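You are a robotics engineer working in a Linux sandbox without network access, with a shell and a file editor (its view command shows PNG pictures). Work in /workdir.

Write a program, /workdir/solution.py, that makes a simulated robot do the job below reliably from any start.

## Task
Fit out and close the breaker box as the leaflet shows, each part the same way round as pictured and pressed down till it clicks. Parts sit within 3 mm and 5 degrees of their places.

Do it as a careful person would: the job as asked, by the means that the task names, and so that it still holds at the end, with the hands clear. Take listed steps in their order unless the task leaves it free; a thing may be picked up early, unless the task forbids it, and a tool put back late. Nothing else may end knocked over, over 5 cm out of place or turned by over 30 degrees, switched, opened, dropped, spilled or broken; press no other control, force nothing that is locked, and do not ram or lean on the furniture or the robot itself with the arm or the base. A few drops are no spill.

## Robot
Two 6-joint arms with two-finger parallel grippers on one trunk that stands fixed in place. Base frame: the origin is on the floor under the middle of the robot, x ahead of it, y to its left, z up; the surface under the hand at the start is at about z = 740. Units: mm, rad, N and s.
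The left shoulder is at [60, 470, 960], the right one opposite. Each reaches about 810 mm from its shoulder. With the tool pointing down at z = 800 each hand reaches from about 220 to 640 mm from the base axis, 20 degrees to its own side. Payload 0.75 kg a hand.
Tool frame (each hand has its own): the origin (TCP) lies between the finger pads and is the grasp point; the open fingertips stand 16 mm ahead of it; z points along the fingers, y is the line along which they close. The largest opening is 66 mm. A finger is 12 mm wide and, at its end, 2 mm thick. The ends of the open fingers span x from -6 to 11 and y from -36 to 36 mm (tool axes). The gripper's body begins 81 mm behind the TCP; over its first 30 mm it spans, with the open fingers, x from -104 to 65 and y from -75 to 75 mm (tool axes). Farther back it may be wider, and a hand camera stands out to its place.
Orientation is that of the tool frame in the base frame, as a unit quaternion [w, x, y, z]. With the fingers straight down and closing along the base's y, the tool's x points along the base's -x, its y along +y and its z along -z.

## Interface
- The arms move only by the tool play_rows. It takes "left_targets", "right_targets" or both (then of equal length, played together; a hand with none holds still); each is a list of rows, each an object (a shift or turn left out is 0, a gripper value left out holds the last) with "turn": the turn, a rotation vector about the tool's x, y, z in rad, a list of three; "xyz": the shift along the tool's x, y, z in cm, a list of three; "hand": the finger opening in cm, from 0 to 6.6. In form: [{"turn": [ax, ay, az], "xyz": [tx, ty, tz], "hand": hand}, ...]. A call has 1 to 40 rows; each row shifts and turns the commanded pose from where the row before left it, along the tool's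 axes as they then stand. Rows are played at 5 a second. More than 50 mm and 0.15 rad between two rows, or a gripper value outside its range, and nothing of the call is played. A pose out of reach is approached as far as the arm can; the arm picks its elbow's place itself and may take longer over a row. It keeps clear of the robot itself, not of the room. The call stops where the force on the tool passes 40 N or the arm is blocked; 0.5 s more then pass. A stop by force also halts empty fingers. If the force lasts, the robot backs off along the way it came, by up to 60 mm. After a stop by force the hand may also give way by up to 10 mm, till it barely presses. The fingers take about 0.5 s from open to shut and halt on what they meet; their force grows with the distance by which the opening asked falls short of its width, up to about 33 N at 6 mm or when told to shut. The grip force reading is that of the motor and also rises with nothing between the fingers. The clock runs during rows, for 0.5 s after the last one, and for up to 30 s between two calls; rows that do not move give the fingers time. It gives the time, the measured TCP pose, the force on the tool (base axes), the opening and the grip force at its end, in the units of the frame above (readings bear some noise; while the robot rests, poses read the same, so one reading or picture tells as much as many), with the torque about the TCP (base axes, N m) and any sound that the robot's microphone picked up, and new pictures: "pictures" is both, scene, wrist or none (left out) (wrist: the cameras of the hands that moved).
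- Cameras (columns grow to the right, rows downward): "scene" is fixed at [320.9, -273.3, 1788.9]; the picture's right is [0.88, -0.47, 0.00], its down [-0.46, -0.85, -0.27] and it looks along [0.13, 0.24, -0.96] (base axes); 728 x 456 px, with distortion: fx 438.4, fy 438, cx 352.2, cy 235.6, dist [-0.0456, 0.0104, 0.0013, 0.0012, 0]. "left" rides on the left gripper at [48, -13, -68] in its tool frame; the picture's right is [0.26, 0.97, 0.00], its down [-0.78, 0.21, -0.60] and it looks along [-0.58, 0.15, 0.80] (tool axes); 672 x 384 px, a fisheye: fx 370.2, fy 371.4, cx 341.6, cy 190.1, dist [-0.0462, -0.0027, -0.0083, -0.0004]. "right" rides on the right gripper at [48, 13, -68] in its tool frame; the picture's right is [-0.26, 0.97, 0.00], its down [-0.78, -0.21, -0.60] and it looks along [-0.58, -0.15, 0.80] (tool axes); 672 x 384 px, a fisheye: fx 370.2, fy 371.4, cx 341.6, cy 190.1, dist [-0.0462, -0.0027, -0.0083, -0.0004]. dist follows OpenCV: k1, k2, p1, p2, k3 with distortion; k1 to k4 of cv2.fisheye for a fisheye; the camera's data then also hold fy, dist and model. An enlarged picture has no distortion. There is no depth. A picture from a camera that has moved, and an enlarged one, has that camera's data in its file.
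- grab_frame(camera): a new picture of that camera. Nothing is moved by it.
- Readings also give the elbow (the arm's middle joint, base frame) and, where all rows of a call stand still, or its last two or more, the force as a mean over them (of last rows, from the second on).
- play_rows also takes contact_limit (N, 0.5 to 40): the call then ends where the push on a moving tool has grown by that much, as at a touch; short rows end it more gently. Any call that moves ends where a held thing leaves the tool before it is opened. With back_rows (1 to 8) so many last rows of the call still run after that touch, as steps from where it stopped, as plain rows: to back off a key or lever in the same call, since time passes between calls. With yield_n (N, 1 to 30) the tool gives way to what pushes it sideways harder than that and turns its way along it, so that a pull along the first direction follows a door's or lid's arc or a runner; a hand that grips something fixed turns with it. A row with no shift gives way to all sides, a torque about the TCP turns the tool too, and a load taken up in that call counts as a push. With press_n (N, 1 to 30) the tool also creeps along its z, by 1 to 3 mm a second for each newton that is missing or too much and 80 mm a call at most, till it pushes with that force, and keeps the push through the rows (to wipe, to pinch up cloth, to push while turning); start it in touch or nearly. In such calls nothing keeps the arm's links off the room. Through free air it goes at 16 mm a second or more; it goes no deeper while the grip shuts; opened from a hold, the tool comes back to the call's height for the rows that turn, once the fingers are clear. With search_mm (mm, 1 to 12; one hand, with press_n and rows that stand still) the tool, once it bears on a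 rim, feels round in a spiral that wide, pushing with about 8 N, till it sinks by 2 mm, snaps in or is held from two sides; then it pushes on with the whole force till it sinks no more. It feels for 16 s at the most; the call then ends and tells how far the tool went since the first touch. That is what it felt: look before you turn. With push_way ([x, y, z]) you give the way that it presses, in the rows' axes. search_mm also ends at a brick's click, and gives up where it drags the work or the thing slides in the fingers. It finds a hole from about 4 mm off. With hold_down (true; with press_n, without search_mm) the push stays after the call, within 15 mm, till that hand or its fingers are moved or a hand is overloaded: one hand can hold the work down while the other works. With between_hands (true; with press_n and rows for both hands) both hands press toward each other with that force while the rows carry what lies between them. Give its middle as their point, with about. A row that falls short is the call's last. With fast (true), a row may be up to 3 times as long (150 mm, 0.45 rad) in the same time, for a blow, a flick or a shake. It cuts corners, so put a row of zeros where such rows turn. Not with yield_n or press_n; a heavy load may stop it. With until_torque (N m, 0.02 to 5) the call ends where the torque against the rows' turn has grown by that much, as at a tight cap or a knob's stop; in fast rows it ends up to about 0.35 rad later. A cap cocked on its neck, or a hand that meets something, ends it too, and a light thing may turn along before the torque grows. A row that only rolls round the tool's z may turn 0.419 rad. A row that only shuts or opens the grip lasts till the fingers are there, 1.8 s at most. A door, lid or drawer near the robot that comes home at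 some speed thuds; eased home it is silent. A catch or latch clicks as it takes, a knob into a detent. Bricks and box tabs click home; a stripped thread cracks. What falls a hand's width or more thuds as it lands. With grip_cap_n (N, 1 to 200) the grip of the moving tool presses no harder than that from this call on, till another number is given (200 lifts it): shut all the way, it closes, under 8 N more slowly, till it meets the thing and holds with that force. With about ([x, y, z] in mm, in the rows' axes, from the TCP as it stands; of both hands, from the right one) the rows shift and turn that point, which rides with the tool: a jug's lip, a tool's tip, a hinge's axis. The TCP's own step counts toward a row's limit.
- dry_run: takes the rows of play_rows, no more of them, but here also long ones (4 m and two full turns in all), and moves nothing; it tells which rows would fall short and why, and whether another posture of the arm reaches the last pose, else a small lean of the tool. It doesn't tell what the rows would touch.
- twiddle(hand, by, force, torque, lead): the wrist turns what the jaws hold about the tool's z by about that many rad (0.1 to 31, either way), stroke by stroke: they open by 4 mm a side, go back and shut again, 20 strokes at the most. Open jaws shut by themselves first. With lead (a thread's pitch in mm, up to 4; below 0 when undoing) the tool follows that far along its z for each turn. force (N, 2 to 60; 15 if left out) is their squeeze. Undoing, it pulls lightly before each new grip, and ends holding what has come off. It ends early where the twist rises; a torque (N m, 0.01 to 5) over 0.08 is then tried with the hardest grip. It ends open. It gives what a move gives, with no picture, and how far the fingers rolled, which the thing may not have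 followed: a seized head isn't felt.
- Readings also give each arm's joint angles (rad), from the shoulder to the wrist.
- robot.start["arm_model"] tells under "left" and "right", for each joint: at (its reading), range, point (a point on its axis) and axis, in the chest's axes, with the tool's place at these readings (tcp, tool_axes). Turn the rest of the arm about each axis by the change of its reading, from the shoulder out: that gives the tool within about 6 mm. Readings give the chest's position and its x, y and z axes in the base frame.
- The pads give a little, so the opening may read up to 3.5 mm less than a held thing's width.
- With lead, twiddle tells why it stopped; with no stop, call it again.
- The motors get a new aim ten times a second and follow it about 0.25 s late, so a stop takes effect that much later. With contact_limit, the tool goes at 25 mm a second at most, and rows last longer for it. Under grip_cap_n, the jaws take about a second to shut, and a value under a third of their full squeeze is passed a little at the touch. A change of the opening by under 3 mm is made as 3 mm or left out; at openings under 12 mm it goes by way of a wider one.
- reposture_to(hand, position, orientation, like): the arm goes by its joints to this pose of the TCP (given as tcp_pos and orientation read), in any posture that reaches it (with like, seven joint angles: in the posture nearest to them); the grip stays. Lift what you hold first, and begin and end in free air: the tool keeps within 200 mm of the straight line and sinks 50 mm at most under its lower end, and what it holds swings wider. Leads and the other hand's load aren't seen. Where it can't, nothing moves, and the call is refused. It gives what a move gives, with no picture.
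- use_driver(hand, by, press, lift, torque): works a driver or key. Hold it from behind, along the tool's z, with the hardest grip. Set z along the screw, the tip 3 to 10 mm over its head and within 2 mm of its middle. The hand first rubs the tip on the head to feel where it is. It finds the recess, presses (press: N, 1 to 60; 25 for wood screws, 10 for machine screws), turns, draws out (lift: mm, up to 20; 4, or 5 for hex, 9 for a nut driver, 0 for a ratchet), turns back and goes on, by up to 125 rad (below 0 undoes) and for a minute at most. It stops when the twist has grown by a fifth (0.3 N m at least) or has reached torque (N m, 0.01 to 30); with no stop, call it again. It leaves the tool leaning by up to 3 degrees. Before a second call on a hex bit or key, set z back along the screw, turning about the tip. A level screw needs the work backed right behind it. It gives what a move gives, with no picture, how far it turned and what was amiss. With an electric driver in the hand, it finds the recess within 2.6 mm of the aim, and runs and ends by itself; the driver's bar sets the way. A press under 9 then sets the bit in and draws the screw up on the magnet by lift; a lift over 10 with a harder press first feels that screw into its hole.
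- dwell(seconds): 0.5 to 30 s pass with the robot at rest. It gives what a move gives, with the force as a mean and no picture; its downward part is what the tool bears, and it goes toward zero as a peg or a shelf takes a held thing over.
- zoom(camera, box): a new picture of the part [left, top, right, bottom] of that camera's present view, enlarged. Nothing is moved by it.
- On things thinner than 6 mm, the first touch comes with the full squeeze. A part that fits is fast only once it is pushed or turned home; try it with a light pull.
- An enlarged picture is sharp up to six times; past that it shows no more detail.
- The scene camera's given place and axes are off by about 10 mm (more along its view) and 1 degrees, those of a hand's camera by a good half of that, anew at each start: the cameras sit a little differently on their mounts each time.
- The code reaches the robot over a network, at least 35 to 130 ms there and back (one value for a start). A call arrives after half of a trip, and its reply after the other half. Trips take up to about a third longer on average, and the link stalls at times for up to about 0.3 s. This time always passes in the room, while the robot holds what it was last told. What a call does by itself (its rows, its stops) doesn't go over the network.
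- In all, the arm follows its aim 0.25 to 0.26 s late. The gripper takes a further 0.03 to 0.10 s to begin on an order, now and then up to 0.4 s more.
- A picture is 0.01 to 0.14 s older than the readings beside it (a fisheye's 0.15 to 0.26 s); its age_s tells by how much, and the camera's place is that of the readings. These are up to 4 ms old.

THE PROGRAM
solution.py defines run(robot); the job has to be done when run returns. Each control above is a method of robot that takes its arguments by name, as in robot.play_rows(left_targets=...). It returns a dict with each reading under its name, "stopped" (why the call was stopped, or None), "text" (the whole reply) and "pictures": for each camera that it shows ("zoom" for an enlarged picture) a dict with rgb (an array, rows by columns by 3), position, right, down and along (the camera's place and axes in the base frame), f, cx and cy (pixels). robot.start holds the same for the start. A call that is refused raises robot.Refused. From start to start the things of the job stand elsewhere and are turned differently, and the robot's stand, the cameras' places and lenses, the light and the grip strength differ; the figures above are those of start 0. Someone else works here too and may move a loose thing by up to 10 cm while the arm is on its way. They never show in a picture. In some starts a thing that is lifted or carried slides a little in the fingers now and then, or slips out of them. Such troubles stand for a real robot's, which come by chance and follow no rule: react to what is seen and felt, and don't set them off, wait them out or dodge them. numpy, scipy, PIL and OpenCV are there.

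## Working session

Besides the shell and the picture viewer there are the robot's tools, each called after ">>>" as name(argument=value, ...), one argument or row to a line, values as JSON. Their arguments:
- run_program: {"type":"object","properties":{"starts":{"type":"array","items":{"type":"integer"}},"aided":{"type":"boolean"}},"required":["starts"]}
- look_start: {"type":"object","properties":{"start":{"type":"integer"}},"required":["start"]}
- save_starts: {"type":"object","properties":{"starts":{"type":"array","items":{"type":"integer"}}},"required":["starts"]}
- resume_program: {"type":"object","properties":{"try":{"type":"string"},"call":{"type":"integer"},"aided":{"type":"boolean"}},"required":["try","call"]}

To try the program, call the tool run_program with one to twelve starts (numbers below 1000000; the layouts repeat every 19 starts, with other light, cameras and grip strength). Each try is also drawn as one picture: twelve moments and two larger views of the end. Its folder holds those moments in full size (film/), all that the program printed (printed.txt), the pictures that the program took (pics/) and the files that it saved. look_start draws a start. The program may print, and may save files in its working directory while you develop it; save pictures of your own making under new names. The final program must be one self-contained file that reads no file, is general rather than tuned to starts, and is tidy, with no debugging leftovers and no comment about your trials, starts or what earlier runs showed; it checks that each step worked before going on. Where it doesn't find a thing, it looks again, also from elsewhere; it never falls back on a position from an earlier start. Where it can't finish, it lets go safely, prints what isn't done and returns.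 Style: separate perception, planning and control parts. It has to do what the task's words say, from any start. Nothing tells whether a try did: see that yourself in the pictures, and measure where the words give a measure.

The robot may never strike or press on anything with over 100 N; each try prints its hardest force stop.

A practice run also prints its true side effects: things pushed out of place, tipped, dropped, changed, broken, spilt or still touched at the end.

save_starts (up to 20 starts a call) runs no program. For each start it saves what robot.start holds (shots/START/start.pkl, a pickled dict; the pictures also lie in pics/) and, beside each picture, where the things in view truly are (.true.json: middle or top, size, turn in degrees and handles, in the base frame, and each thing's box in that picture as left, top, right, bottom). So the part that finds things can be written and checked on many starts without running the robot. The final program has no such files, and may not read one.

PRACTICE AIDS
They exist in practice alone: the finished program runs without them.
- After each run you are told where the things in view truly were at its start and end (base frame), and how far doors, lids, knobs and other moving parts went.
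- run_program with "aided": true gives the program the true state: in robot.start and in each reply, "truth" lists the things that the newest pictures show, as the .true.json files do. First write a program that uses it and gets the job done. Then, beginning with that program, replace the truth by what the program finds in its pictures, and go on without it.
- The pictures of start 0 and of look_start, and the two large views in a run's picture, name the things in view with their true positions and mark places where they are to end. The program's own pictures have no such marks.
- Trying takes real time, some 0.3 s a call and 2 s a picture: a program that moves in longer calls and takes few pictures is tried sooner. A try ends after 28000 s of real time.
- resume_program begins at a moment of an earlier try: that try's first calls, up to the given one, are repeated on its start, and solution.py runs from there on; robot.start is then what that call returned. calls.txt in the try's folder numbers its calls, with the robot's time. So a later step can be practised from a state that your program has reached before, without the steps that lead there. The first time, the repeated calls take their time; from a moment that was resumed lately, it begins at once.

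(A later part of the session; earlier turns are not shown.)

```bash
cd /workdir && cat src/i_skills* src/j_job*
```

```text
# ======================================================================================
# Control: handling things
# ======================================================================================

class Hands:
    """The skills of the two arms, of which one works at a time while the other rests."""

    def __init__(self, scene):
        self.scene, self.arms = scene, scene.arms

    def look(self, arm, base_doubt=1):
        arm.send([arm.aim])
        view = glance(self.scene, arm, base_doubt)
        if arm.load:
            if arm.opening < 3:
                raise Setback(f'the {arm.load.shape.name} slipped out')
            refit_held(self.scene, arm.load, view)
            if arm.load.shape is BUSBAR:
                check_way_round(self.scene, arm.load, view)
            trace('  carrying', arm.load, view)
        return view

    def travel(self, arm, goal, opening=None, lowest=30):
        up, down = Room(self.scene.relief()).route(arm, goal, arm.opening if opening is None else opening, lowest)
        if opening is not None and len(up) > 1:
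            arm.swing(up[1:])
        arm.swing((up[1:] if opening is None else []) + down[:1] + down, opening)
        with contextlib.suppress(arm.robot.Refused):
            arm.sync()
        trace('travel', arm.name, arm.miss(goal, TIP), 'reach', arm.model.solve(goal)[1])

    def rest(self, working=None):
        for arm in self.arms:
            if arm is not working and not arm.at_rest:
                self.travel(arm, arm.model.forward(arm.home), lowest=150)

    def hover(self, arm, tool, opening=None, least=0):
        """Brings the hand to a safe height over a pose, and returns that height."""
        self.rest(arm)
        height = max(least, Room(self.scene.relief()).headroom(tool, arm.opening if opening is None else opening, arm.load))
        goal = within_reach(arm, shifted(tool, height * Z), LONGEST_REACH + 4)
        shift, turn = apart(arm.tool, goal)
        if shift < 20 and turn < 12 * DEG:
            arm.glide(goal, opening=opening)
        else:
            self.travel(arm, goal, opening, 150 if arm.at_rest else 30)
        return height

    def look_round(self, arm, sights):
        """Views from the hand's camera; a sight is the fingertips' place, bearing, lean and roll, as for the left arm."""
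        self.rest(arm)
        for point, bearing, lean, roll in sights:
            tool = leaning_tool(np.multiply(point, (1, arm.side, 1)), bearing * arm.side, lean, roll * arm.side)
            arm.swing([arm.joints_for(within_reach(arm, tool, 570))])
            yield self.look(arm)

    def calibrate(self, arm):
        """Shows the board to the hand's camera from several sides."""
        sights = [((-20, 60, 190), -30, 0, 0), ((0, 20, 130), -45, 25, 60), ((0, 60, 120), -45, 20, -70),
                  ((-40, 250, 150), 0, 0, 0), ((-40, 120, 170), -20, 15, 30), ((0, 150, 150), -30, 25, -30)]
        if not any(len(arm.model.sightings) >= 4 for _ in self.look_round(arm, 2 * sights)):
            raise Setback(f"the {arm.name} hand's camera does not find the board")

    def search_for(self, shape):
        """Looks over the table with the hands' cameras for a part that the scene camera does not show."""
        sights = [((x, y, 210), 0, 0, 0) for x, y in ((80, 340), (80, 170), (60, 20), (-130, 60), (-130, 300))]
        known = len(self.scene.loose(shape))
        for arm in self.arms:
            for view in self.look_round(arm, sights):
                self.scene.discover(view)
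                trace('  search', view, *self.scene.loose(shape))
                if len(self.scene.loose(shape)) > known:
                    return

    def close_on(self, arm, tool, width):
        """Goes down to a grasp from above it and shuts the fingers."""
        arm.settle(shifted(tool, arm.miss(tool, TIP)[2] * Z), TIP, (1.5, 1.5, 5), 5)
        arm.glide(shifted(tool, 7 * Z), 5)
        arm.lower(tool, TIP, 0)
        if arm.miss(tool, TIP)[2] < 5:
            arm.settle(tool, TIP, (1.3, 1.3, 1.5), 5)
        trace('at grasp', arm.miss(tool, TIP), arm.force)
        if np.linalg.norm(arm.miss(tool, TIP)) > 4.5:
            raise Setback('the fingers were held up')
        opening, reached = arm.opening, arm.tool
        arm.grip(0)
        trace('gripped', width, arm.opening, arm.miss(tool, TIP))
        if not -3.5 < arm.opening - width < 2:
            failure = Empty if arm.opening < 1 else Setback
            arm.grip(opening)
            raise failure('the fingers did not take hold as planned')
        return reached

    def approach(self, part, transfer):
        """Goes to a lying part and looks at it from there.  Returns the hold to take it with."""
        scene, hold = self.scene, transfer.take(part.world)
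        for _ in range(4):
            if np.isinf(hold.cost):
                break
            arm, tool = hold.arm, part.world @ hold.grasp
            self.hover(arm, tool, transfer.room.opening(tool, hold.width), 30)
            view = self.look(arm)
            hands = [frame for a in self.arms for frame in a.fingers + a.links]
            if not (part.close_up and scene.relocate(part, [view, View(part.close_up, scene.camera, hands)])
                    or scene.relocate(part, [view])):
                trace('  absent', part, view)
                scene.dismiss(part)
                raise Setback(f'the {part.shape.name} is not where it was')
            part.local = part.shape.nearest(part.local, tool @ inv(hold.grasp))
            if part.shape is BUSBAR:
                check_way_round(scene, part, view)
            hold = transfer.take(part.world, hold)
            trace('  lying', part, view, hold.arm.name, hold.width, hold.cost)
            shift, turn = apart(tool, part.world @ hold.grasp)
            if hold.arm is arm and shift < 15 and turn < 25 * DEG and np.isfinite(hold.cost):
                return hold
        part.missed.append(hold.grasp)
        raise Setback(f'there is no hold on the {part.shape.name}')

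    def pick(self, part, transfer):
        """Lifts a part.  Returns the hold as it has turned out."""
        arm, grasp, width, cost = self.approach(part, transfer)
        tool = part.world @ grasp
        opening = transfer.room.opening(tool, width)
        if abs(opening - arm.opening) > 3 or apart(arm.tool, tool)[1] > 4 * DEG:
            self.hover(arm, tool, opening)
        part.missed.append(grasp)
        try:
            reached = self.close_on(arm, tool, width)
        except Empty:
            self.scene.dismiss(part)
            raise
        slack = difference(tool @ pose(TIP), reached @ pose(TIP)) * (1, 0, 1, 0, 1, 0)
        part.parent, part.local = arm.hand, pose(TIP) @ inv(nudged(grasp @ pose(TIP), slack))
        arm.load, part.close_up, part.gripped, part.missed = part, None, part.local, []
        self.lift(arm, part)
        before = part.local  # DEV
        self.look(arm)
        trace('  shift in hand', difference(inv(before) @ pose(TIP), inv(part.local) @ pose(TIP)) / np.r_[1, 1, 1, DEG, DEG, DEG])
        shift, turn = apart(grasp @ pose(TIP), inv(part.local) @ pose(TIP))
        return Hold(arm, grasp if shift < 3 and turn < 5 * DEG else inv(part.local), width, cost)

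    def lift(self, arm, part):
        """Raises what the fingers have taken; a part that proves fast in the base is left there."""
        start = arm.tool
        seats = [pose(place) for shape, place in LEAFLET if shape is part.shape
                 and np.linalg.norm(apply(self.scene.base.local, place + shape.middle) - part.middle) < 6]
        for height in (15, 30) if seats else (30,):
            arm.glide(shifted(start, height * Z), 6)
            trace('  lifted', height, arm.miss(start, TIP))
            if seats and arm.miss(start, TIP)[2] < height - (5 if part.shape.radius < 40 else 9):
                arm.glide(start, 4)
                part.parent, part.local, part.fast = self.scene.base, seats[0], True
                self.let_go(arm, part)
                raise Setback(f'the {part.shape.name} is fast in its seat')

    def let_go(self, arm, part):
        """Opens the fingers round a part and lifts them clear."""
        arm.grip(Room(self.scene.relief(part)).opening(arm.tool, arm.opening + 1))
        if part.parent is arm.hand:
            part.attach(None)
        arm.load = None
        try:
            self.withdraw(arm)
        except Stopped:  # The robot may take the parting for a slip.
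            self.withdraw(arm)

    def withdraw(self, arm):
        height = Room(self.scene.relief()).headroom(arm.tool, arm.opening, arm.load)
        arm.glide(within_reach(arm, shifted(arm.tool, height * Z), LONGEST_REACH + 4), 8)

    def give_up(self, arm):
        """Lowers any load onto what is beneath it, lets go and takes the hand clear."""
        if arm.load:
            drop = Room(self.scene.relief()).gap_below(arm.tool, arm.opening, arm.load)
            with contextlib.suppress(Stopped):
                arm.glide(shifted(arm.tool, -max(drop, 0) * Z), 4)
            arm.load.attach(None)
        arm.load = None
        arm.grip(arm.opening + 12)
        self.withdraw(arm)

    def put_away(self, arm):
        """Puts down what a hand still holds, opens it and takes it clear."""
        part = arm.load
        if part and arm.opening < 3:
            self.scene.parts.remove(part)
            part = arm.load = None
        arm.relax()
        if not part:
            arm.grip(max(arm.opening + 4, 14))
        self.withdraw(arm)
        if part:
            self.look(arm)
            hold = Hold(arm, inv(part.local), arm.opening + 1, 0)
            self.set_down(arm, Room(self.scene.relief()).nearest_place(part, hold))

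    def line_up(self, arm, place, offset, within):
        """Holds the load at an offset from a place (a frame), as seen by the hand's camera."""
        for _ in range(3):
            goal = shifted(place.world, offset) @ inv(arm.load.local)
            arm.settle(goal, arm.load.local[:3, 3], np.maximum(within, (2, 2, 3)), 4)
            self.look(arm)
            before, goal = goal, shifted(place.world, offset) @ inv(arm.load.local)
            shift, turn = apart(before, goal)
            if shift < 3 or turn > 60 * DEG:
                break
        if turn > 60 * DEG or not np.isfinite(posture_costs(arm, place.world @ inv(arm.load.local), 0.3)):
            raise Setback(f'the {arm.load.shape.name} has turned in the fingers')
        arm.settle(goal, arm.load.local[:3, 3], within, 8)
        trace('lined up', arm.miss(goal, arm.load.local[:3, 3]))

    def set_down(self, arm, place):
        part = arm.load
        height = self.hover(arm, place @ inv(part.local))
        self.line_up(arm, Frame(place), height * Z, (0.6, 0.6, 3) if part.shape is BUSBAR else (2, 2, 4))
        goal, point = place @ inv(part.local), apply(part.local, part.shape.middle)
        if part.shape is BUSBAR:
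            arm.work_in(goal, point)
        else:
            arm.lower(goal, point, 1.5)
        arm.relax()
        self.let_go(arm, part)
        part.local = shifted(place, (part.middle - apply(place, part.shape.middle)) * (1, 1, 0))

    def seems_seated(self, arm, seat):
        self.look(arm)
        middle = pose(arm.load.shape.middle)
        error = difference(seat.world @ middle, arm.load.world @ middle)
        trace('  seated?', error / np.r_[1, 1, 1, DEG, DEG, DEG])
        return (abs(error) < (1.3, 1.8, 3, 6 * DEG, 4 * DEG, 4 * DEG)).all()

    def insert(self, arm, seat):
        """Presses the load into its seat (a frame in the base) and lets go.  Returns False, still holding it, if it cannot."""
        part, shape, clicks, pops = arm.load, arm.load.shape, arm.clicks, len(arm.pops)
        lead = np.array(LEAD_INS.get(shape, MODULE_LEAD_IN))
        aside = lead * (1, 1, 0)
        height = self.hover(arm, shifted(seat.world, aside) @ inv(part.local))
        if height > lead[2] + 10 and aside.any() or height > lead[2] + 20:
            self.line_up(arm, seat, aside + height * Z, (1.5, 1.5, 5))
        biases = PLATE_BIASES if shape is PLATE else ROW_BIASES if aside.any() else BIASES
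        # Nothing guides the first plate down: it is lowered a little off its neighbour and then slid up to it.
        gap = -2 * Y * (shape is PLATE and all(p.shape is not PLATE for p in self.scene.fitted()))
        for bias in np.roll(biases, -part.tries, 0):
            part.tries += 1
            arm.glide(shifted(seat.world, lead + 3 * Z) @ inv(part.local), 8)
            self.line_up(arm, seat, lead[2] * Z + 0.25 * aside + bias + gap / 2, (0.8, 0.8, 2.5))
            goal, point = shifted(seat.world, bias) @ inv(part.local), part.local[:3, 3]
            if went_in := arm.work_in(shifted(goal, gap), point):
                if gap.any() and arm.clicks == clicks:
                    arm.slide(goal, point)
                arm.press(goal, point, FIRST_PUSHES.get(shape, 30) + 4 * min(part.refusals, 2), clicks)
            refused = arm.clicks == clicks and len(arm.pops) == pops
            part.refusals += went_in and refused
            if not refused or went_in and (shape is COVER or part.refusals > 2 and self.seems_seated(arm, seat)):
                part.parent, part.local = seat.parent, seat.local
                self.let_go(arm, part)
                return True
            arm.relax()
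            arm.glide(shifted(arm.tool, (lead[2] + 3 - arm.miss(goal, point)[2]) * Z), 5)
            self.scene.find_base()
            self.look(arm, 2)
            if went_in and shape is ENTRY or shape is PLATE:  # A plate may have rolled in the fingers unseen.
                break
        return False

    def press_home(self, part, spot):
        """Presses on a spot of a seated part with the fingertips, where they can get at it."""
        arm, tool, _, cost = plan_touch(self.scene, apply(part.world, spot))
        if np.isfinite(cost):
            height, clicks = self.hover(arm, tool, 0), arm.clicks
            self.look(arm)
            arm.settle(shifted(tool, height * Z), TIP, (1, 1, 4), 6)
            arm.lower(tool, TIP, 7)
            arm.press(tool, TIP, 33, clicks)
            self.withdraw(arm)

    def nudge(self, transfer):
        """Pushes a part a little way with the fingertips, to where it is easier to take."""
        arm, tool, stroke = plan_nudge(self.scene, transfer)
        height = self.hover(arm, tool, 0)
        self.look(arm)
        arm.settle(shifted(tool, height * Z), TIP, (2, 2, 5), 4)
        arm.glide(shifted(tool, 7 * Z), 5)
        arm.lower(tool, TIP, 0)
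        arm.glide(shifted(tool, stroke), 3)
        arm.glide(shifted(tool, stroke - 8 * unit(stroke)), 4)
        self.withdraw(arm)

    def drag_base(self, station):
        """Takes the base by its front and slides it to a station; on the way out, the front is raised over the rim."""
        scene, base = self.scene, self.scene.base
        handle = next((p for p in scene.parts if p.shape is COVER and p.parent is base), base)
        arm, grasp, width, cost = plan_base_hold(scene, handle, station)
        if np.isinf(cost):
            raise Setback('there is no hold on the base')
        self.hover(arm, handle.world @ grasp, width + 14, 40)
        self.look(arm)
        self.close_on(arm, handle.world @ grasp, width)
        grasp = inv(base.local) @ handle.world @ grasp
        grasp = shifted(grasp, arm.miss(base.local @ grasp, TIP) * (0, 1, 1))
        goal = shifted(station, 1.5 * X)
        way = [tipped(base.local, 7), tipped(goal, 7)] if goal[0, 3] < base.local[0, 3] - 9 else [tipped(goal, 2)]
        try:
            arm.haul(np.array(way + [goal]) @ grasp)
        finally:
            base.local = shifted(station, arm.miss(station @ grasp, TIP) * X)
        arm.relax()
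        arm.grip(width + 12)
        arm.glide(within_reach(arm, shifted(arm.tool, 60 * Z)), 8)
        view = self.look(arm, 3)
        trace('  dragged', base, view)


# ======================================================================================
# The job
# ======================================================================================

class Job:
    """Works through the leaflet, and picks up the thread again after a setback."""

    ATTEMPTS = 10

    def __init__(self, robot):
        self.robot, self.scene = robot, Scene(robot)
        self.hands = Hands(self.scene)
        self.open_lines = dict.fromkeys(LEAFLET)  # each with the station at which it is to be done
        self.handled, self.tried = set(), set()
        self.troubles = (Setback, robot.Refused, ValueError, IndexError, cv2.error)  # the last three: a useless picture

    def prepare(self):
        scene, arms = self.scene, [Arm(self.robot, name) for name in ('left', 'right')]
        for arm in arms:
            arm.stand_aside()
        if not any(scene.find_board() > 0.2 for _ in range(3)):
            raise Setback('the board is not to be seen')
        for arm in arms:
            arm.anchor(scene.robot_pose)
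        scene.arms += arms
        scene.survey()
        for arm in arms:
            self.persist(self.hands.calibrate, arm)
        self.open_lines = plan_stations(scene)

    def carry(self, transfer, hold=None):
        """Takes a part, by way of other places if need be, till a hand holds it fit for a goal."""
        part = transfer.part
        self.handled.add(part)
        if not hold and (np.isinf(transfer.cost) or len(part.missed) > 2):
            part.missed = []
            self.hands.nudge(transfer)
            raise Setback(f'the {part.shape.name} had to be pushed free')
        for _ in range(6):
            hold = hold or self.hands.pick(part, transfer)
            place, final = transfer.put(hold)
            trace('put', final, place[:3, 3], place[2, :3])
            if final:
                return hold.arm, place
            self.hands.set_down(hold.arm, place)
            hold = None
        raise Setback(f'the {part.shape.name} cannot be turned the right way')

    def move_base(self, station):
        scene = self.scene
        for _ in range(3):
            scene.find_base()
            shift, turn = apart(scene.base.local, station)
            if shift < 2.5 and turn < 0.9 * DEG if station is STATIONS[0] else shift < 9 and turn < 4 * DEG:
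                return
            for _ in scene.loose():
                if not (transfer := plan_clearing(scene, station, self.open_lines)):
                    break
                self.hands.set_down(*self.carry(transfer))
            self.hands.drag_base(station)
        raise Setback('the base does not go where it should')

    def get_ready(self, line):
        """Checks what lies where and brings the base within reach.  Returns the transfer for the line."""
        scene, shape = self.scene, line[0]
        if scene.strays(scene.overview()) or not scene.loose(shape):
            self.take_stock()
        if not scene.loose(shape) or scene.missing(shape) and shape in self.tried:
            self.hands.search_for(shape)
        if not scene.loose(shape):
            raise Setback(f'no {shape.name} is to be seen')
        self.move_base(self.open_lines[line])
        transfer = plan_fitting(scene, line, scene.base.local)
        if np.isinf(transfer.cost) and (station := plan_other_station(scene, line)) is not None:
            self.open_lines[line] = station
            self.move_base(station)
            transfer = plan_fitting(scene, line, scene.base.local)
        return transfer

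    def fit(self, transfer, place):
        part, shape, hold = transfer.part, transfer.shape, None
        self.tried.add(shape)
        if abs(part.local[2, 2]) < 0.7 and not part.refusals:
            part.local = min(part.local @ shape.twins, key=lambda placed: transfer.take(placed).cost)
        for _ in range(2):
            arm, goal = self.carry(transfer, hold)
            refusals = part.refusals
            if self.hands.insert(arm, Frame(shape.nearest(pose(place), goal), self.scene.base)):
                return
            if shape is not ENTRY or part.refusals == refusals:
                break
            # A cable entry looks the same upside down, and only the missing click gives that away.
            part.local = part.gripped = part.local @ shape.twins[1]
            hold = Hold(arm, inv(part.local), arm.opening + 1, 0)
        part.missed.append(inv(part.local))
        raise Setback(f'the {shape.name} does not go home')

    def secure(self, part):
        """Presses on a part, and on any that has popped out, till all have clicked."""
        arms, fitted = self.scene.arms, self.scene.fitted()
        pops = [at for arm in arms for at in arm.pops]
        suspects = [part] + sorted(fitted if pops else [], key=lambda p: np.linalg.norm(pops - p.middle, axis=1).min())[:4]
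        touches = [(p, spot) for p in suspects + [part] * bool(pops) for spot in PRESS_SPOTS.get(p.shape, MODULE_SPOTS)]
        while sum(arm.clicks for arm in arms) < len(fitted):
            if touches:
                self.hands.press_home(*touches.pop(0))
            elif part.fast:
                arms[0].clicks += 1
            else:
                part.attach(None)
                part.local = min(part.local @ part.shape.twins, key=lambda placed: placed[2, 2])
                self.handled.add(part)
                raise Setback(f'the {part.shape.name} does not click')
        for arm in arms:
            arm.pops = []

    def do_line(self, line):
        place = line[1]
        while not self.scene.part_in(place):
            self.fit(self.get_ready(line), place)
        self.secure(self.scene.part_in(place))

    def free_hands(self):
        for arm in self.scene.arms:
            for _ in range(2):
                with contextlib.suppress(*self.troubles):
                    if not arm.at_rest:
                        self.hands.put_away(arm)
                    break
            else:
                trace('SETBACK giving up the load')
                self.hands.give_up(arm)

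    def take_stock(self):
        self.free_hands()
        self.hands.rest()
        self.scene.find_base()
        self.scene.survey(self.handled)
        self.handled = set()

    def persist(self, step, *arguments):
        for attempt in range(self.ATTEMPTS):
            try:
                if attempt:
                    self.take_stock()
                return step(*arguments)
            except self.troubles as setback:
                print('Setback:', setback)
                trace('SETBACK', setback, '' if isinstance(setback, Setback) else 'CRASH ' + traceback.format_exc())
        raise Setback('too many setbacks')

    def work(self):
        for line in list(self.open_lines):
            trace('=====', self, line[0].name)
            self.persist(self.do_line, line)
            del self.open_lines[line]

    def finish(self):
        """Puts the base back into its nest, sees that the cover has stayed on, and takes the hands clear."""
        self.move_base(STATIONS[0])
        if not self.open_lines and (cover := self.scene.part_in(dict(LEAFLET)[COVER])):
            self.secure(cover)
        self.hands.rest()

    def tidy_up(self):
        """Ends the job, done or not.  Returns whether the base is in its nest and the hands are clear."""
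        trace('=====', self, 'nest')
        try:
            if self.open_lines:
                self.persist(self.free_hands)
            self.persist(self.finish)
            return True
        except Setback:
            with contextlib.suppress(*self.troubles):
                self.free_hands()
                self.hands.rest()
            return False


def run(robot):
    cv2.setNumThreads(1)
    job = Job(robot)
    try:
        job.prepare()
        job.work()
    except job.troubles as setback:
        print(f'Giving up: {setback}.')
    tidy = not job.scene.arms or job.tidy_up()
    undone = [f'fitting the {shape.name}' for shape, place in LEAFLET
              if (shape, place) in job.open_lines or not job.scene.part_in(place)] + ['tidying up'] * (not tidy)
    print('Not done: ' + ', '.join(undone) if undone else 'The breaker box is fitted out and closed.')
```

```bash
cd /workdir && cat src/g_plan*
```

```text
# ======================================================================================
# Planning
# ======================================================================================

TIP = np.array([2.7, 0, 14])  # where the fingers pinch, in the tool's frame
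LONGEST_REACH = 586           # from shoulder to wrist


def tool_at(point, closing, approach):
    """The tool's pose with its tip at a point."""
    return pose(point, np.stack([np.cross(closing, approach), closing, approach], -1)) @ pose(-TIP)


def leaning_tool(point, bearing, lean, roll):
    """The tool pointing down and by lean toward the bearing, rolled about itself (all in degrees)."""
    turn = rot(Z * bearing * DEG) @ rot(-Y * lean * DEG) @ rot(-Z * roll * DEG)
    return tool_at(point, turn[:, 1], -turn[:, 2])


def finger_cloud():
    levels = (16.5, 14, 11, 7, 3, -2, -8, -15, -23, -32, -42, -52, -64)
    sections = {-77: (-21, 22, 6, 30), -51: (-26, 28, 6, 30), -20: (-15, 19, 4, 21), 16.5: (-2.3, 7.7, 0.1, 2)}
    points = []
    for z in levels:
        x0, x1, y0, y1 = (np.interp(z, list(sections), column) for column in zip(*sections.values()))
        points += itertools.product(np.linspace(x0, x1, 3 if z > 0 else 5), (y0, y1), [z])
    return np.vstack([np.array(points) * (1, side, 1) for side in (-1, 1)])


FINGER_CLOUD = finger_cloud()
BODY_CLOUD = np.vstack([np.r_[s.vertices, scatter_points(s, 1 / 400)[0]] for s in gripper_solids()])


def finger_points(tools, openings):
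    x, y, z = apply_all(tools, FINGER_CLOUD)
    outward = np.float32(np.sign(FINGER_CLOUD[:, 1]) * np.reshape(openings, (-1, 1)) / 2)
    return [c + outward * np.float32(tools[:, i, 1:2]) for i, c in enumerate((x, y, z))]


def within_solids(points, solids, margin):
    inside = False
    for solid in solids:
        low, high = solid.vertices.min(0) - margin, solid.vertices.max(0) + margin
        inside = inside | np.all([(c > a) & (c < b) for c, a, b in zip(points, low, high)], axis=0).any(1)
    return inside


class Grasps(NamedTuple):
    """Tool poses in a part's frame, and the width and the cost of each."""
    tools: np.ndarray
    widths: np.ndarray
    costs: np.ndarray
    caution: float = 1

    @property
    def tips(self):
        return self.tools[:, :3] @ np.r_[TIP, 1]


@functools.cache
def grasps_of(shape):
    """The grasps that pinch two opposite faces."""
    pad = np.array([(x, 0, z) for x in (-1, 2.7, 6.4) for z in np.arange(5, 16.5)])
    rows = []
    for axis, (low, high) in shape.grips:
        closing, u, v = np.roll(np.eye(3), -axis, 0)
        middle, half = (low + high) / 2, (high - low) / 2
        for a, b, angle, way in itertools.product((0, -1, 1), (0, -1, 1), np.arange(0, 360, 10) * DEG, (1, -1)):
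            offset, approach = a * u + b * v, np.cos(angle) * u + np.sin(angle) * v
            if offset @ approach > 0.6:
                continue
            tool = tool_at(middle + offset * np.maximum(half / 2, half - 8), way * closing, approach)
            touching = apply(tool, pad)[(abs(apply(tool, pad) - middle) < half).all(1)]
            if len(touching) > 0.2 * len(pad):
                lever = np.linalg.norm(np.cross(touching.mean(0) - shape.middle, closing))
                rows.append((tool, 2 * half[axis], 2 * (1 - len(touching) / len(pad)) ** 2 + 0.015 * lever))
    tools, widths, costs = map(np.array, zip(*rows))
    free = ~(within_solids(finger_points(tools, widths + 1.5), shape.solids, 0.5)
             | within_solids(finger_points(tools, widths + 10), shape.solids, 0.5)
             | within_solids(apply_all(tools, BODY_CLOUD), shape.solids, 7))
    for margin in (2.5, 4.5):
        costs += 1.5 * within_solids(finger_points(tools, widths + 10), shape.solids, margin)
    return Grasps(tools[free], widths[free], costs[free])


def posture_costs(arm, tools, caution=1, strain=1):
    """How awkward each pose is for the arm; infinite where it cannot get there and rise from there."""
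    q, reach = arm.model.solve(tools)
    raised, raised_reach = arm.model.solve(shifted(tools, 35 * Z))
    low, high = arm.chain.limits.T + caution * np.outer((1, -1), [0.12, 0.03, 0.12, 0.12, 0.12, 0.15])
    good = ((q > low) & (q < high) & (raised > low) & (raised < high) & (abs(raised - q) < 0.55 - 0.2 * caution)).all(-1)
    good &= (reach > 230) & (np.maximum(reach, raised_reach) < LONGEST_REACH + 8 * (1 - caution))
    good &= (q[..., 4] > 0.12 + 0.13 * caution) & (abs(q[..., 3]) < 2.5 - 0.3 * caution)
    cost = (strain * (np.maximum(reach - 530, 0) / 40) ** 2 + 4 * np.maximum(0.5 - q[..., 4], 0)
            + 1.0 * (1 + tools[..., 2, 2]) + 0.03 * q[..., 5] ** 2)
    return np.where(good, cost, np.inf)


class Room:
    """Tells how much room the hand has among the things on the table."""

    MARGINS = ((0.8, 0.7, np.inf), (3, 2, 1.5), (6, 3, 0.4))  # sideways, downward, cost if not kept

    def __init__(self, relief):
        self.relief = relief
        self.layers = [relief.widened(by).ravel() for by in (0.8, 3, 6, 10, 16)]

    def costs(self, tools, openings):
        x, y, z = finger_points(tools, openings)
        bx, by, bz = apply_all(tools, BODY_CLOUD)
        fingers, body, cost = Relief.cells(x, y), Relief.cells(bx, by), 0
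        for i, (sideways, downward, penalty) in enumerate(self.MARGINS):
            tight = ((z - self.layers[i][fingers] < downward).sum(1)
                     + 2 * (bz - self.layers[i + 2][body] < 4 + 2 * sideways).sum(1))
            cost = cost + np.where(tight > 0, penalty * np.minimum(0.5 + tight / 12, 1.6), 0)
        return cost

    def opening(self, tool, width):
        """The widest opening, within reason, that is no tighter a fit than the narrowest."""
        options = np.minimum(width + np.array([16, 11, 6]), 66)
        return options[np.argmin(self.costs(np.array([tool] * 3), options) + (0, 0.5, 1.2))]

    def grasp_costs(self, arms, grasps, places, strain=1):
        """Costs, by place, arm and grasp, of holding a part that lies in each of the places."""
        result = np.full((len(places), len(arms), len(grasps.tools)), np.inf, np.float32)
        strain = np.broadcast_to(strain, len(grasps.tools))
        for row, place in zip(result, places):
            up = place[2, :3] @ grasps.tools[:, :3, :3]
            some = np.flatnonzero((up[:, 2] < -0.3) & (abs(up[:, 1]) < 0.6))
            tools = place @ grasps.tools[some]
            cost = np.array([posture_costs(arm, tools, grasps.caution, strain[some]) for arm in arms])
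            cost += grasps.costs[some] / 2 + 4 * up[some, 1] ** 2
            reached = np.isfinite(cost).any(0)
            row[:, some[reached]] = cost[:, reached] + self.costs(tools[reached], grasps.widths[some[reached]] + 6)
        return result

    def fitting_costs(self, arms, grasps, places):
        """The same for pressing it home, which goes best from over its middle; a stretched arm leans a tall part over."""
        lever, strain = abs(np.cross(grasps.tips, grasps.tools[:, :3, 1])[:, 2]), 1 + (grasps.tips[:, 2] / 40) ** 4
        return 1.5 * self.grasp_costs(arms, grasps, places, strain) + 0.06 * lever + 0.003 * lever ** 2

    def releasing_costs(self, hold, places):
        """The places, each raised by the little that the fingers need to let go there, and their costs."""
        drops = np.array([0, 3, 6, 10])
        costs = np.array([self.grasp_costs([hold.arm], hold.grasps, shifted(places, drop * Z)).ravel() + 3 * drop for drop in drops])
        return shifted(places, drops[costs.argmin(0), None] * Z), costs.min(0)

    def parking_places(self, shape):
        """Poses in which a part can be put down on the free, flat parts of the board."""
        space = cv2.distanceTransform(np.uint8(abs(self.relief.heights) < 0.5), cv2.DIST_L2, 5) * Relief.CELL
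        places, rating, result = Relief.places(), np.minimum(space, 50) + 0.01 * space, []
        while len(result) < 16 and rating.max() > 16:
            spot = places.reshape(-1, 2)[rating.argmax()]
            rating[np.linalg.norm(places - spot, axis=-1) < 55] = 0
            result.append(pose([*spot, 0], shape.parks) @ pose(-shape.middle))
        result = np.concatenate(result)
        x, y, z = apply_all(result, shape.skin)
        result = shifted(result, -z.min(1)[:, None] * Z)[space.ravel()[Relief.cells(x, y)].min(1) > 7]
        rails = (abs(places - BUSBAR_RAILS[:2]) < (9, 56)).all(-1)
        if shape is BUSBAR and (self.relief.heights[rails] < 9).all():
            result = np.concatenate([result, pose(BUSBAR_RAILS, YAWS[::6]) @ pose(-X)])
        return result

    def nearest_place(self, part, hold):
        """A place to put a held part down in."""
        places, costs = self.releasing_costs(hold, np.concatenate(self.parking_places(part.shape) @ part.shape.swaps[:, None]))
        if np.isinf(costs.min(initial=np.inf)):
            raise Setback(f'there is no place for the {part.shape.name}')
        return places[np.argmin(costs + np.linalg.norm(places[:, :3, 3] - part.middle, axis=1) / 100)]

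    def gap_below(self, tool, opening, load):
        x, y, z = apply(tool, hand_cloud(opening, load)).T
        return (z - self.layers[2][Relief.cells(x, y)]).min()

    def headroom(self, tool, opening, load):
        """How far above a pose the hand and its load are well clear of everything."""
        return max(-self.gap_below(tool, opening, load), 0) + 12

    def route(self, arm, goal, opening, lowest):
        """Joint waypoints from where the arm is to the goal: straight up, across, straight down."""
        points, best = hand_cloud(opening, arm.load), (-np.inf, None)
        for height in range(lowest, 240, 20):
            up, down = (rise(arm, tool, height - apply(tool, points)[:, 2].min()) for tool in (arm.tool, goal))
            across = np.linspace(up[-1], down[-1], 40)
            x, y, z = apply_all(np.array([arm.model.forward(q) for q in across]), points)
            best = max(best, ((z - self.layers[4][Relief.cells(x, y)]).min(), (up, down[::-1])), key=lambda r: r[0])
            if best[0] > 18:
                break
        if best[0] < 0:
            raise Setback('there is no free way for the arm')
        return best[1]


def hand_cloud(opening, load):
    fingers = FINGER_CLOUD + np.sign(FINGER_CLOUD) * Y * opening / 2
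    return np.vstack([fingers, BODY_CLOUD] + ([apply(load.local, load.shape.skin)] if load else []))


def within_reach(arm, tool, reach=LONGEST_REACH):
    """The pose drawn in level toward the shoulder as far as need be."""
    wrist = apply(tool, -arm.chain.hand * Z) - arm.model.shoulder[:3, 3]
    out = wrist * (1, 1, 0)
    return shifted(tool, -unit(out) * max(np.linalg.norm(out) - np.sqrt(reach ** 2 - wrist[2] ** 2), 0))


def rise(arm, tool, height):
    """Joint angles along the way up from a pose."""
    heights = np.linspace(0, max(height, 0), int(np.ceil(max(height, 0) / 15)) + 1)
    return [arm.joints_for(within_reach(arm, shifted(tool, h * Z), LONGEST_REACH + 4)) for h in heights]


class Hold(NamedTuple):
    """An arm's grasp on a part."""
    arm: 'Arm'
    grasp: np.ndarray
    width: float
    cost: float

    @property
    def grasps(self):
        return Grasps(self.grasp[None], np.array([self.width]), np.zeros(1), 0.5)


def cheapest_hold(arms, grasps, costs):
    arm, grasp = np.unravel_index(costs.argmin(), costs.shape)
    return Hold(arms[arm], grasps.tools[grasp], grasps.widths[grasp], costs.min())


class Transfer:
    """The cheapest ways to bring a part to one of some goals.

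    Where no single hold does it well, the part is put down on the way, to be taken by another
    grasp or by the other hand.
    """

    DETOUR = 3

    def __init__(self, room, arms, part, goals, pressed):
        self.room, self.arms, self.part, self.shape, self.goals = room, arms, part, part.shape, goals
        self.grasps, self.goal_costs = grasps_of(part.shape), room.fitting_costs if pressed else room.grasp_costs
        self.direct = self.goal_costs(arms, self.grasps, goals).min(0, initial=np.inf)

    def detours(self):
        """The places on the way, the cost of going on from each, and that of going on from each hold."""
        places = self.room.parking_places(self.shape)
        costs, holding = self.room.grasp_costs(self.arms, self.grasps, places), np.float32(self.direct)
        tools = self.grasps.tools
        alike = KDTree(tools.reshape(-1, 16)).query((self.shape.swaps[:, None] @ tools).reshape(-1, len(tools), 16))[1]
        for _ in range(6):
            onward = (costs + holding).min((1, 2)) + self.DETOUR
            holding = np.minimum(holding, (costs + onward[:, None, None]).min(0, initial=np.inf))[:, alike].min(1)
        return (places @ self.shape.swaps[:, None]).reshape(-1, 4, 4), np.tile(onward, len(alike)), holding

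    @property
    def cost(self):
        return self.take(self.part.world).cost

    def needs_both_hands(self):
        taking = self.room.grasp_costs(self.arms, self.grasps, self.part.world[None])[0]
        return np.isfinite(self.direct).any() and np.isinf(taking.min(1) + self.direct.min(1)).all()

    def take(self, placed, like=None):
        """The best hold on the part as it lies; one that resembles the given hold is preferred."""
        costs = self.room.grasp_costs(self.arms, self.grasps, placed[None])[0]
        if like:
            costs[self.arms.index(like.arm)] -= 1.5 * np.exp(-((self.grasps.tools - like.grasp)[:, :3, :3] ** 2).sum((1, 2)))
        for grasp in self.part.missed:
            costs += 3 * np.exp(-((self.grasps.tools - grasp)[:, :3, :3] ** 2).sum((1, 2)) / 2)
        hold = cheapest_hold(self.arms, self.grasps, costs + self.direct)
        if hold.cost > costs.min() + self.direct.min() + self.DETOUR:
            hold = cheapest_hold(self.arms, self.grasps, costs + self.detours[2])
        return hold

    def put(self, hold):
        """Where the part goes next from a hold, and whether that is a goal."""
        direct = self.goal_costs([hold.arm], hold.grasps, self.goals).ravel()
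        if direct.min() > self.direct.min() + self.DETOUR:
            places, costs = self.room.releasing_costs(hold, self.detours[0])
            costs += np.minimum(self.detours[1], 1000)
            if costs.min(initial=np.inf) < direct.min():
                return places[costs.argmin()], False
        if np.isinf(direct.min()):
            raise Setback(f'there is no place for the {self.shape.name}')
        return self.goals[direct.argmin()], True


def tipped(base, rise):
    """The base's pose with its front raised."""
    return base @ pose(78 * X, rot(Y * rise / 156)) @ pose(-78 * X)


def drawn_out(distance):
    """The base's pose when it is drawn toward the robot: it rides on the nest's rim, then on the busbar's rails too."""
    x = NEST[0, 3] - distance
    slope = 0 if distance < 4 else min(4 / max(x + 102, 1), 4 / 81.5)
    return pose([x, 0, 4 - slope * (x + 24) if slope else 0], rot(Y * slope))


def on_rails(station):
    return station[0, 3] + BASE.low[0] < BUSBAR_RAILS[0]


STATIONS = [drawn_out(distance) for distance in (0, 40, 70, 110, 145)]  # at none can a cable entry catch on the rails


def plan_stations(scene):
    """For each line of the leaflet, where the base is to stand so that an arm reaches that place well."""
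    costs = np.zeros((len(LEAFLET), len(STATIONS)))
    for column, station in enumerate(STATIONS):
        relief = Relief([Part(BASE, station)], scene.fixtures)
        for row, (shape, place) in enumerate(LEAFLET):
            goal = station @ pose(place)
            ways = Room(relief).fitting_costs(scene.arms, grasps_of(shape)._replace(caution=1.3), goal[None])
            best = np.sort(ways, axis=None)[:6]
            costs[row, column] = max(best[0], np.minimum(best, 12).mean())
            relief = Relief([Part(shape, goal)], relief.heights)
    trace('station costs', *costs.T.clip(0, 99).round().astype(int))
    costs = np.maximum(np.minimum(costs, 50) - 2, 0) ** 2 + (0, 0.05, 0.1, 1.5, 8)
    change = np.array([[6 * (a is not b) + 12 * (on_rails(a) != on_rails(b)) for a in STATIONS] for b in STATIONS])
    ways = [(cost, []) for cost in change[0]]
    for row in costs:
        ways = [min((total + change[old, new] + row[new], way + [new]) for old, (total, way) in enumerate(ways))
                for new in range(len(STATIONS))]
    way = min((total + back, way) for back, (total, way) in zip(change[0], ways))[1]
    return {line: STATIONS[i] for line, i in zip(LEAFLET, way)}


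def transfer_to_seat(scene, part, place, station):
    """How a part would get to its place in the base, were that at a station."""
    here, scene.base.local = scene.base.local, station
    room, scene.base.local = Room(scene.relief(part)), here
    return Transfer(room, scene.arms, part, station @ pose(place) @ part.shape.swaps, True)


def plan_fitting(scene, line, station):
    """The transfer of the part that lies best for a line of the leaflet; one that lies in the base goes first."""
    transfers = [transfer_to_seat(scene, part, line[1], station) for part in scene.loose(line[0])]
    return min(transfers, key=lambda t: min(t.cost, 99) - 100 * swept_by_base(station, t.part.middle[:2], 8))


def plan_other_station(scene, line):
    """A station next to where the base is at which a line can be done, or None."""
    nearest = sorted(STATIONS, key=lambda station: apart(station, scene.base.local)[0])[1:3]
    return next((station for station in nearest if np.isfinite(plan_fitting(scene, line, station).cost)), None)


def plan_clearing(scene, station, stations):
    """A transfer that has to be made before the base goes to a station, or None.

    A part is moved if it lies in the base's way, or if it has to change hands and the base would leave no room for that.
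    """
    for (shape, place), its_station in stations.items():
        for part in scene.loose(shape):
            in_the_way = swept_by_base(station, apply(part.world, shape.skin)[:, :2], 4).any()
            if in_the_way or its_station is station and on_rails(station):
                later = transfer_to_seat(scene, part, place, station)
                if in_the_way or later.needs_both_hands():
                    places, onward, _ = later.detours
                    free = ~swept_by_base(scene.base.local, np.stack(apply_all(places, shape.skin)[:2], -1), 10).any(1)
                    places, onward = places[free], onward[free]
                    for slack in (2, 6, 15) + (np.inf,) * bool(in_the_way):
                        good = places[onward <= onward.min(initial=np.inf) + slack]
                        transfer = Transfer(Room(scene.relief(part)), scene.arms, part, good, False)
                        if np.isfinite(transfer.cost) or np.isinf(slack):
                            return transfer
    return None


def plan_base_hold(scene, handle, station):
    """A hold on the base, or on the cover on it, that serves both here and at the station."""
    grasps, costs = grasps_of(handle.shape), 0
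    for base in (scene.base.local, station):
        carry = base @ inv(scene.base.local)
        fitted = [Part(p.shape, carry @ p.world) for p in scene.parts if scene.base in p.chain() and p is not handle]
        room = Room(Relief(fitted, scene.relief(scene.base).heights))
        costs = costs + room.grasp_costs(scene.arms, grasps, carry @ handle.world[None])[0]
    return cheapest_hold(scene.arms, grasps, costs + 0.05 * abs(grasps.tips[:, 1]))


@functools.cache
def touches():
    """The shut fingers, ending just over the origin at all leans."""
    tools = np.array([leaning_tool(7 * Z, bearing, lean, roll) for bearing in range(-90, 91, 15)
                      for lean in range(0, 61, 10) for roll in (-90, 0, 90)])
    return Grasps(tools, np.full(len(tools), -6), 4 * (1 + tools[:, 2, 2]))


def plan_touch(scene, point):
    """An arm and a pose in which its shut fingers end just over a point."""
    hold = cheapest_hold(scene.arms, touches(), Room(scene.relief()).grasp_costs(scene.arms, touches(), pose(point)[None])[0])
    return hold._replace(grasp=shifted(hold.grasp, point))


def pushes_on(part):
    """Level pushes on a lying part: where each begins, its stroke, and the pose in which it leaves the part."""
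    points = (apply(part.world, part.shape.skin) - part.middle) * (1, 1, 0)
    for (way, side, _), share, length in itertools.product(YAWS.transpose(0, 2, 1), (0.12, 0.5, 0.88), (18, 40)):
        lever = np.interp(share, (0, 1), ((points @ side).min(), (points @ side).max()))
        start = contact = lever * side + (points @ way + 10 * np.maximum(abs(points @ side - lever) - 6, 0)).min() * way
        turn = np.eye(3)
        for _ in range(4):
            turn = rot(np.cross(contact, way * length / 4) / (0.3 * part.shape.radius ** 2 + start @ start)) @ turn
            contact = turn @ start
        start = start + part.middle
        yield start, way * length, pose(start + way * length, turn) @ pose(-start) @ part.world


def plan_nudge(scene, transfer):
    """A push that leaves a part easier to take: the arm, the shut fingers' pose at its start, and its stroke."""
    part, room, best = transfer.part, transfer.room, (np.inf, None)
    starts, strokes, outcomes = map(np.array, zip(*pushes_on(part)))
    outcomes, around = lay_down(part.shape, outcomes, room.relief.heights)[0], Room(scene.relief())
    middles = outcomes[:, :3] @ np.r_[part.shape.middle, 1]
    costs = np.minimum([transfer.take(outcome).cost for outcome in outcomes], 60)
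    costs += 0.3 * np.maximum(middles[:, 2] - part.middle[2] - 2, 0) ** 2
    costs += 0.3 * np.maximum(abs(middles[:, :2]) - (130, 380), 0).sum(1)
    costs += 0.03 * np.min([np.linalg.norm(middles - arm.model.shoulder[:3, 3], axis=1) for arm in scene.arms], axis=0)
    for i, run_up in itertools.product(np.argsort(costs)[:24], (8, 16, 24, 32, 44)):
        way = np.linspace(starts[i] - run_up * unit(strokes[i]), starts[i] + strokes[i] - (run_up - 7) * unit(strokes[i]), 3)
        way[:, 2] = max(room.layers[2][Relief.cells(*way.T[:2])].max(), apply(part.world, part.shape.corners)[:, 2].min() + 2,
                        part.middle[2] - 10)
        total = around.grasp_costs(scene.arms, touches(), pose(way[:1]))[0] + costs[i] + 0.4 * run_up
        if total.min() < best[0]:
            hold = cheapest_hold(scene.arms, touches(), total + room.grasp_costs(scene.arms, touches(), pose(way[1:])).max(0))
            if hold.cost < best[0] and way[0, 2] < part.middle[2] + 2:
                best = (hold.cost, (hold.arm, shifted(hold.grasp, way[0]), way[-1] - way[0]))
                trace('  nudge?', hold.cost, costs[i], way[0], way[-1] - way[0], hold.grasp[:3, 2])
                plan_nudge.outcome = outcomes[i]  # DEV
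    if best[1] is None:
        raise Setback(f'there is no getting at the {part.shape.name}')
    return best[1]


def swept_by_base(station, points, margin):
    """Which of the points (x, y) the base covers at a station."""
    return (abs(points - station[:2, 3]) < BASE.high[:2] + margin).all(-1)
```

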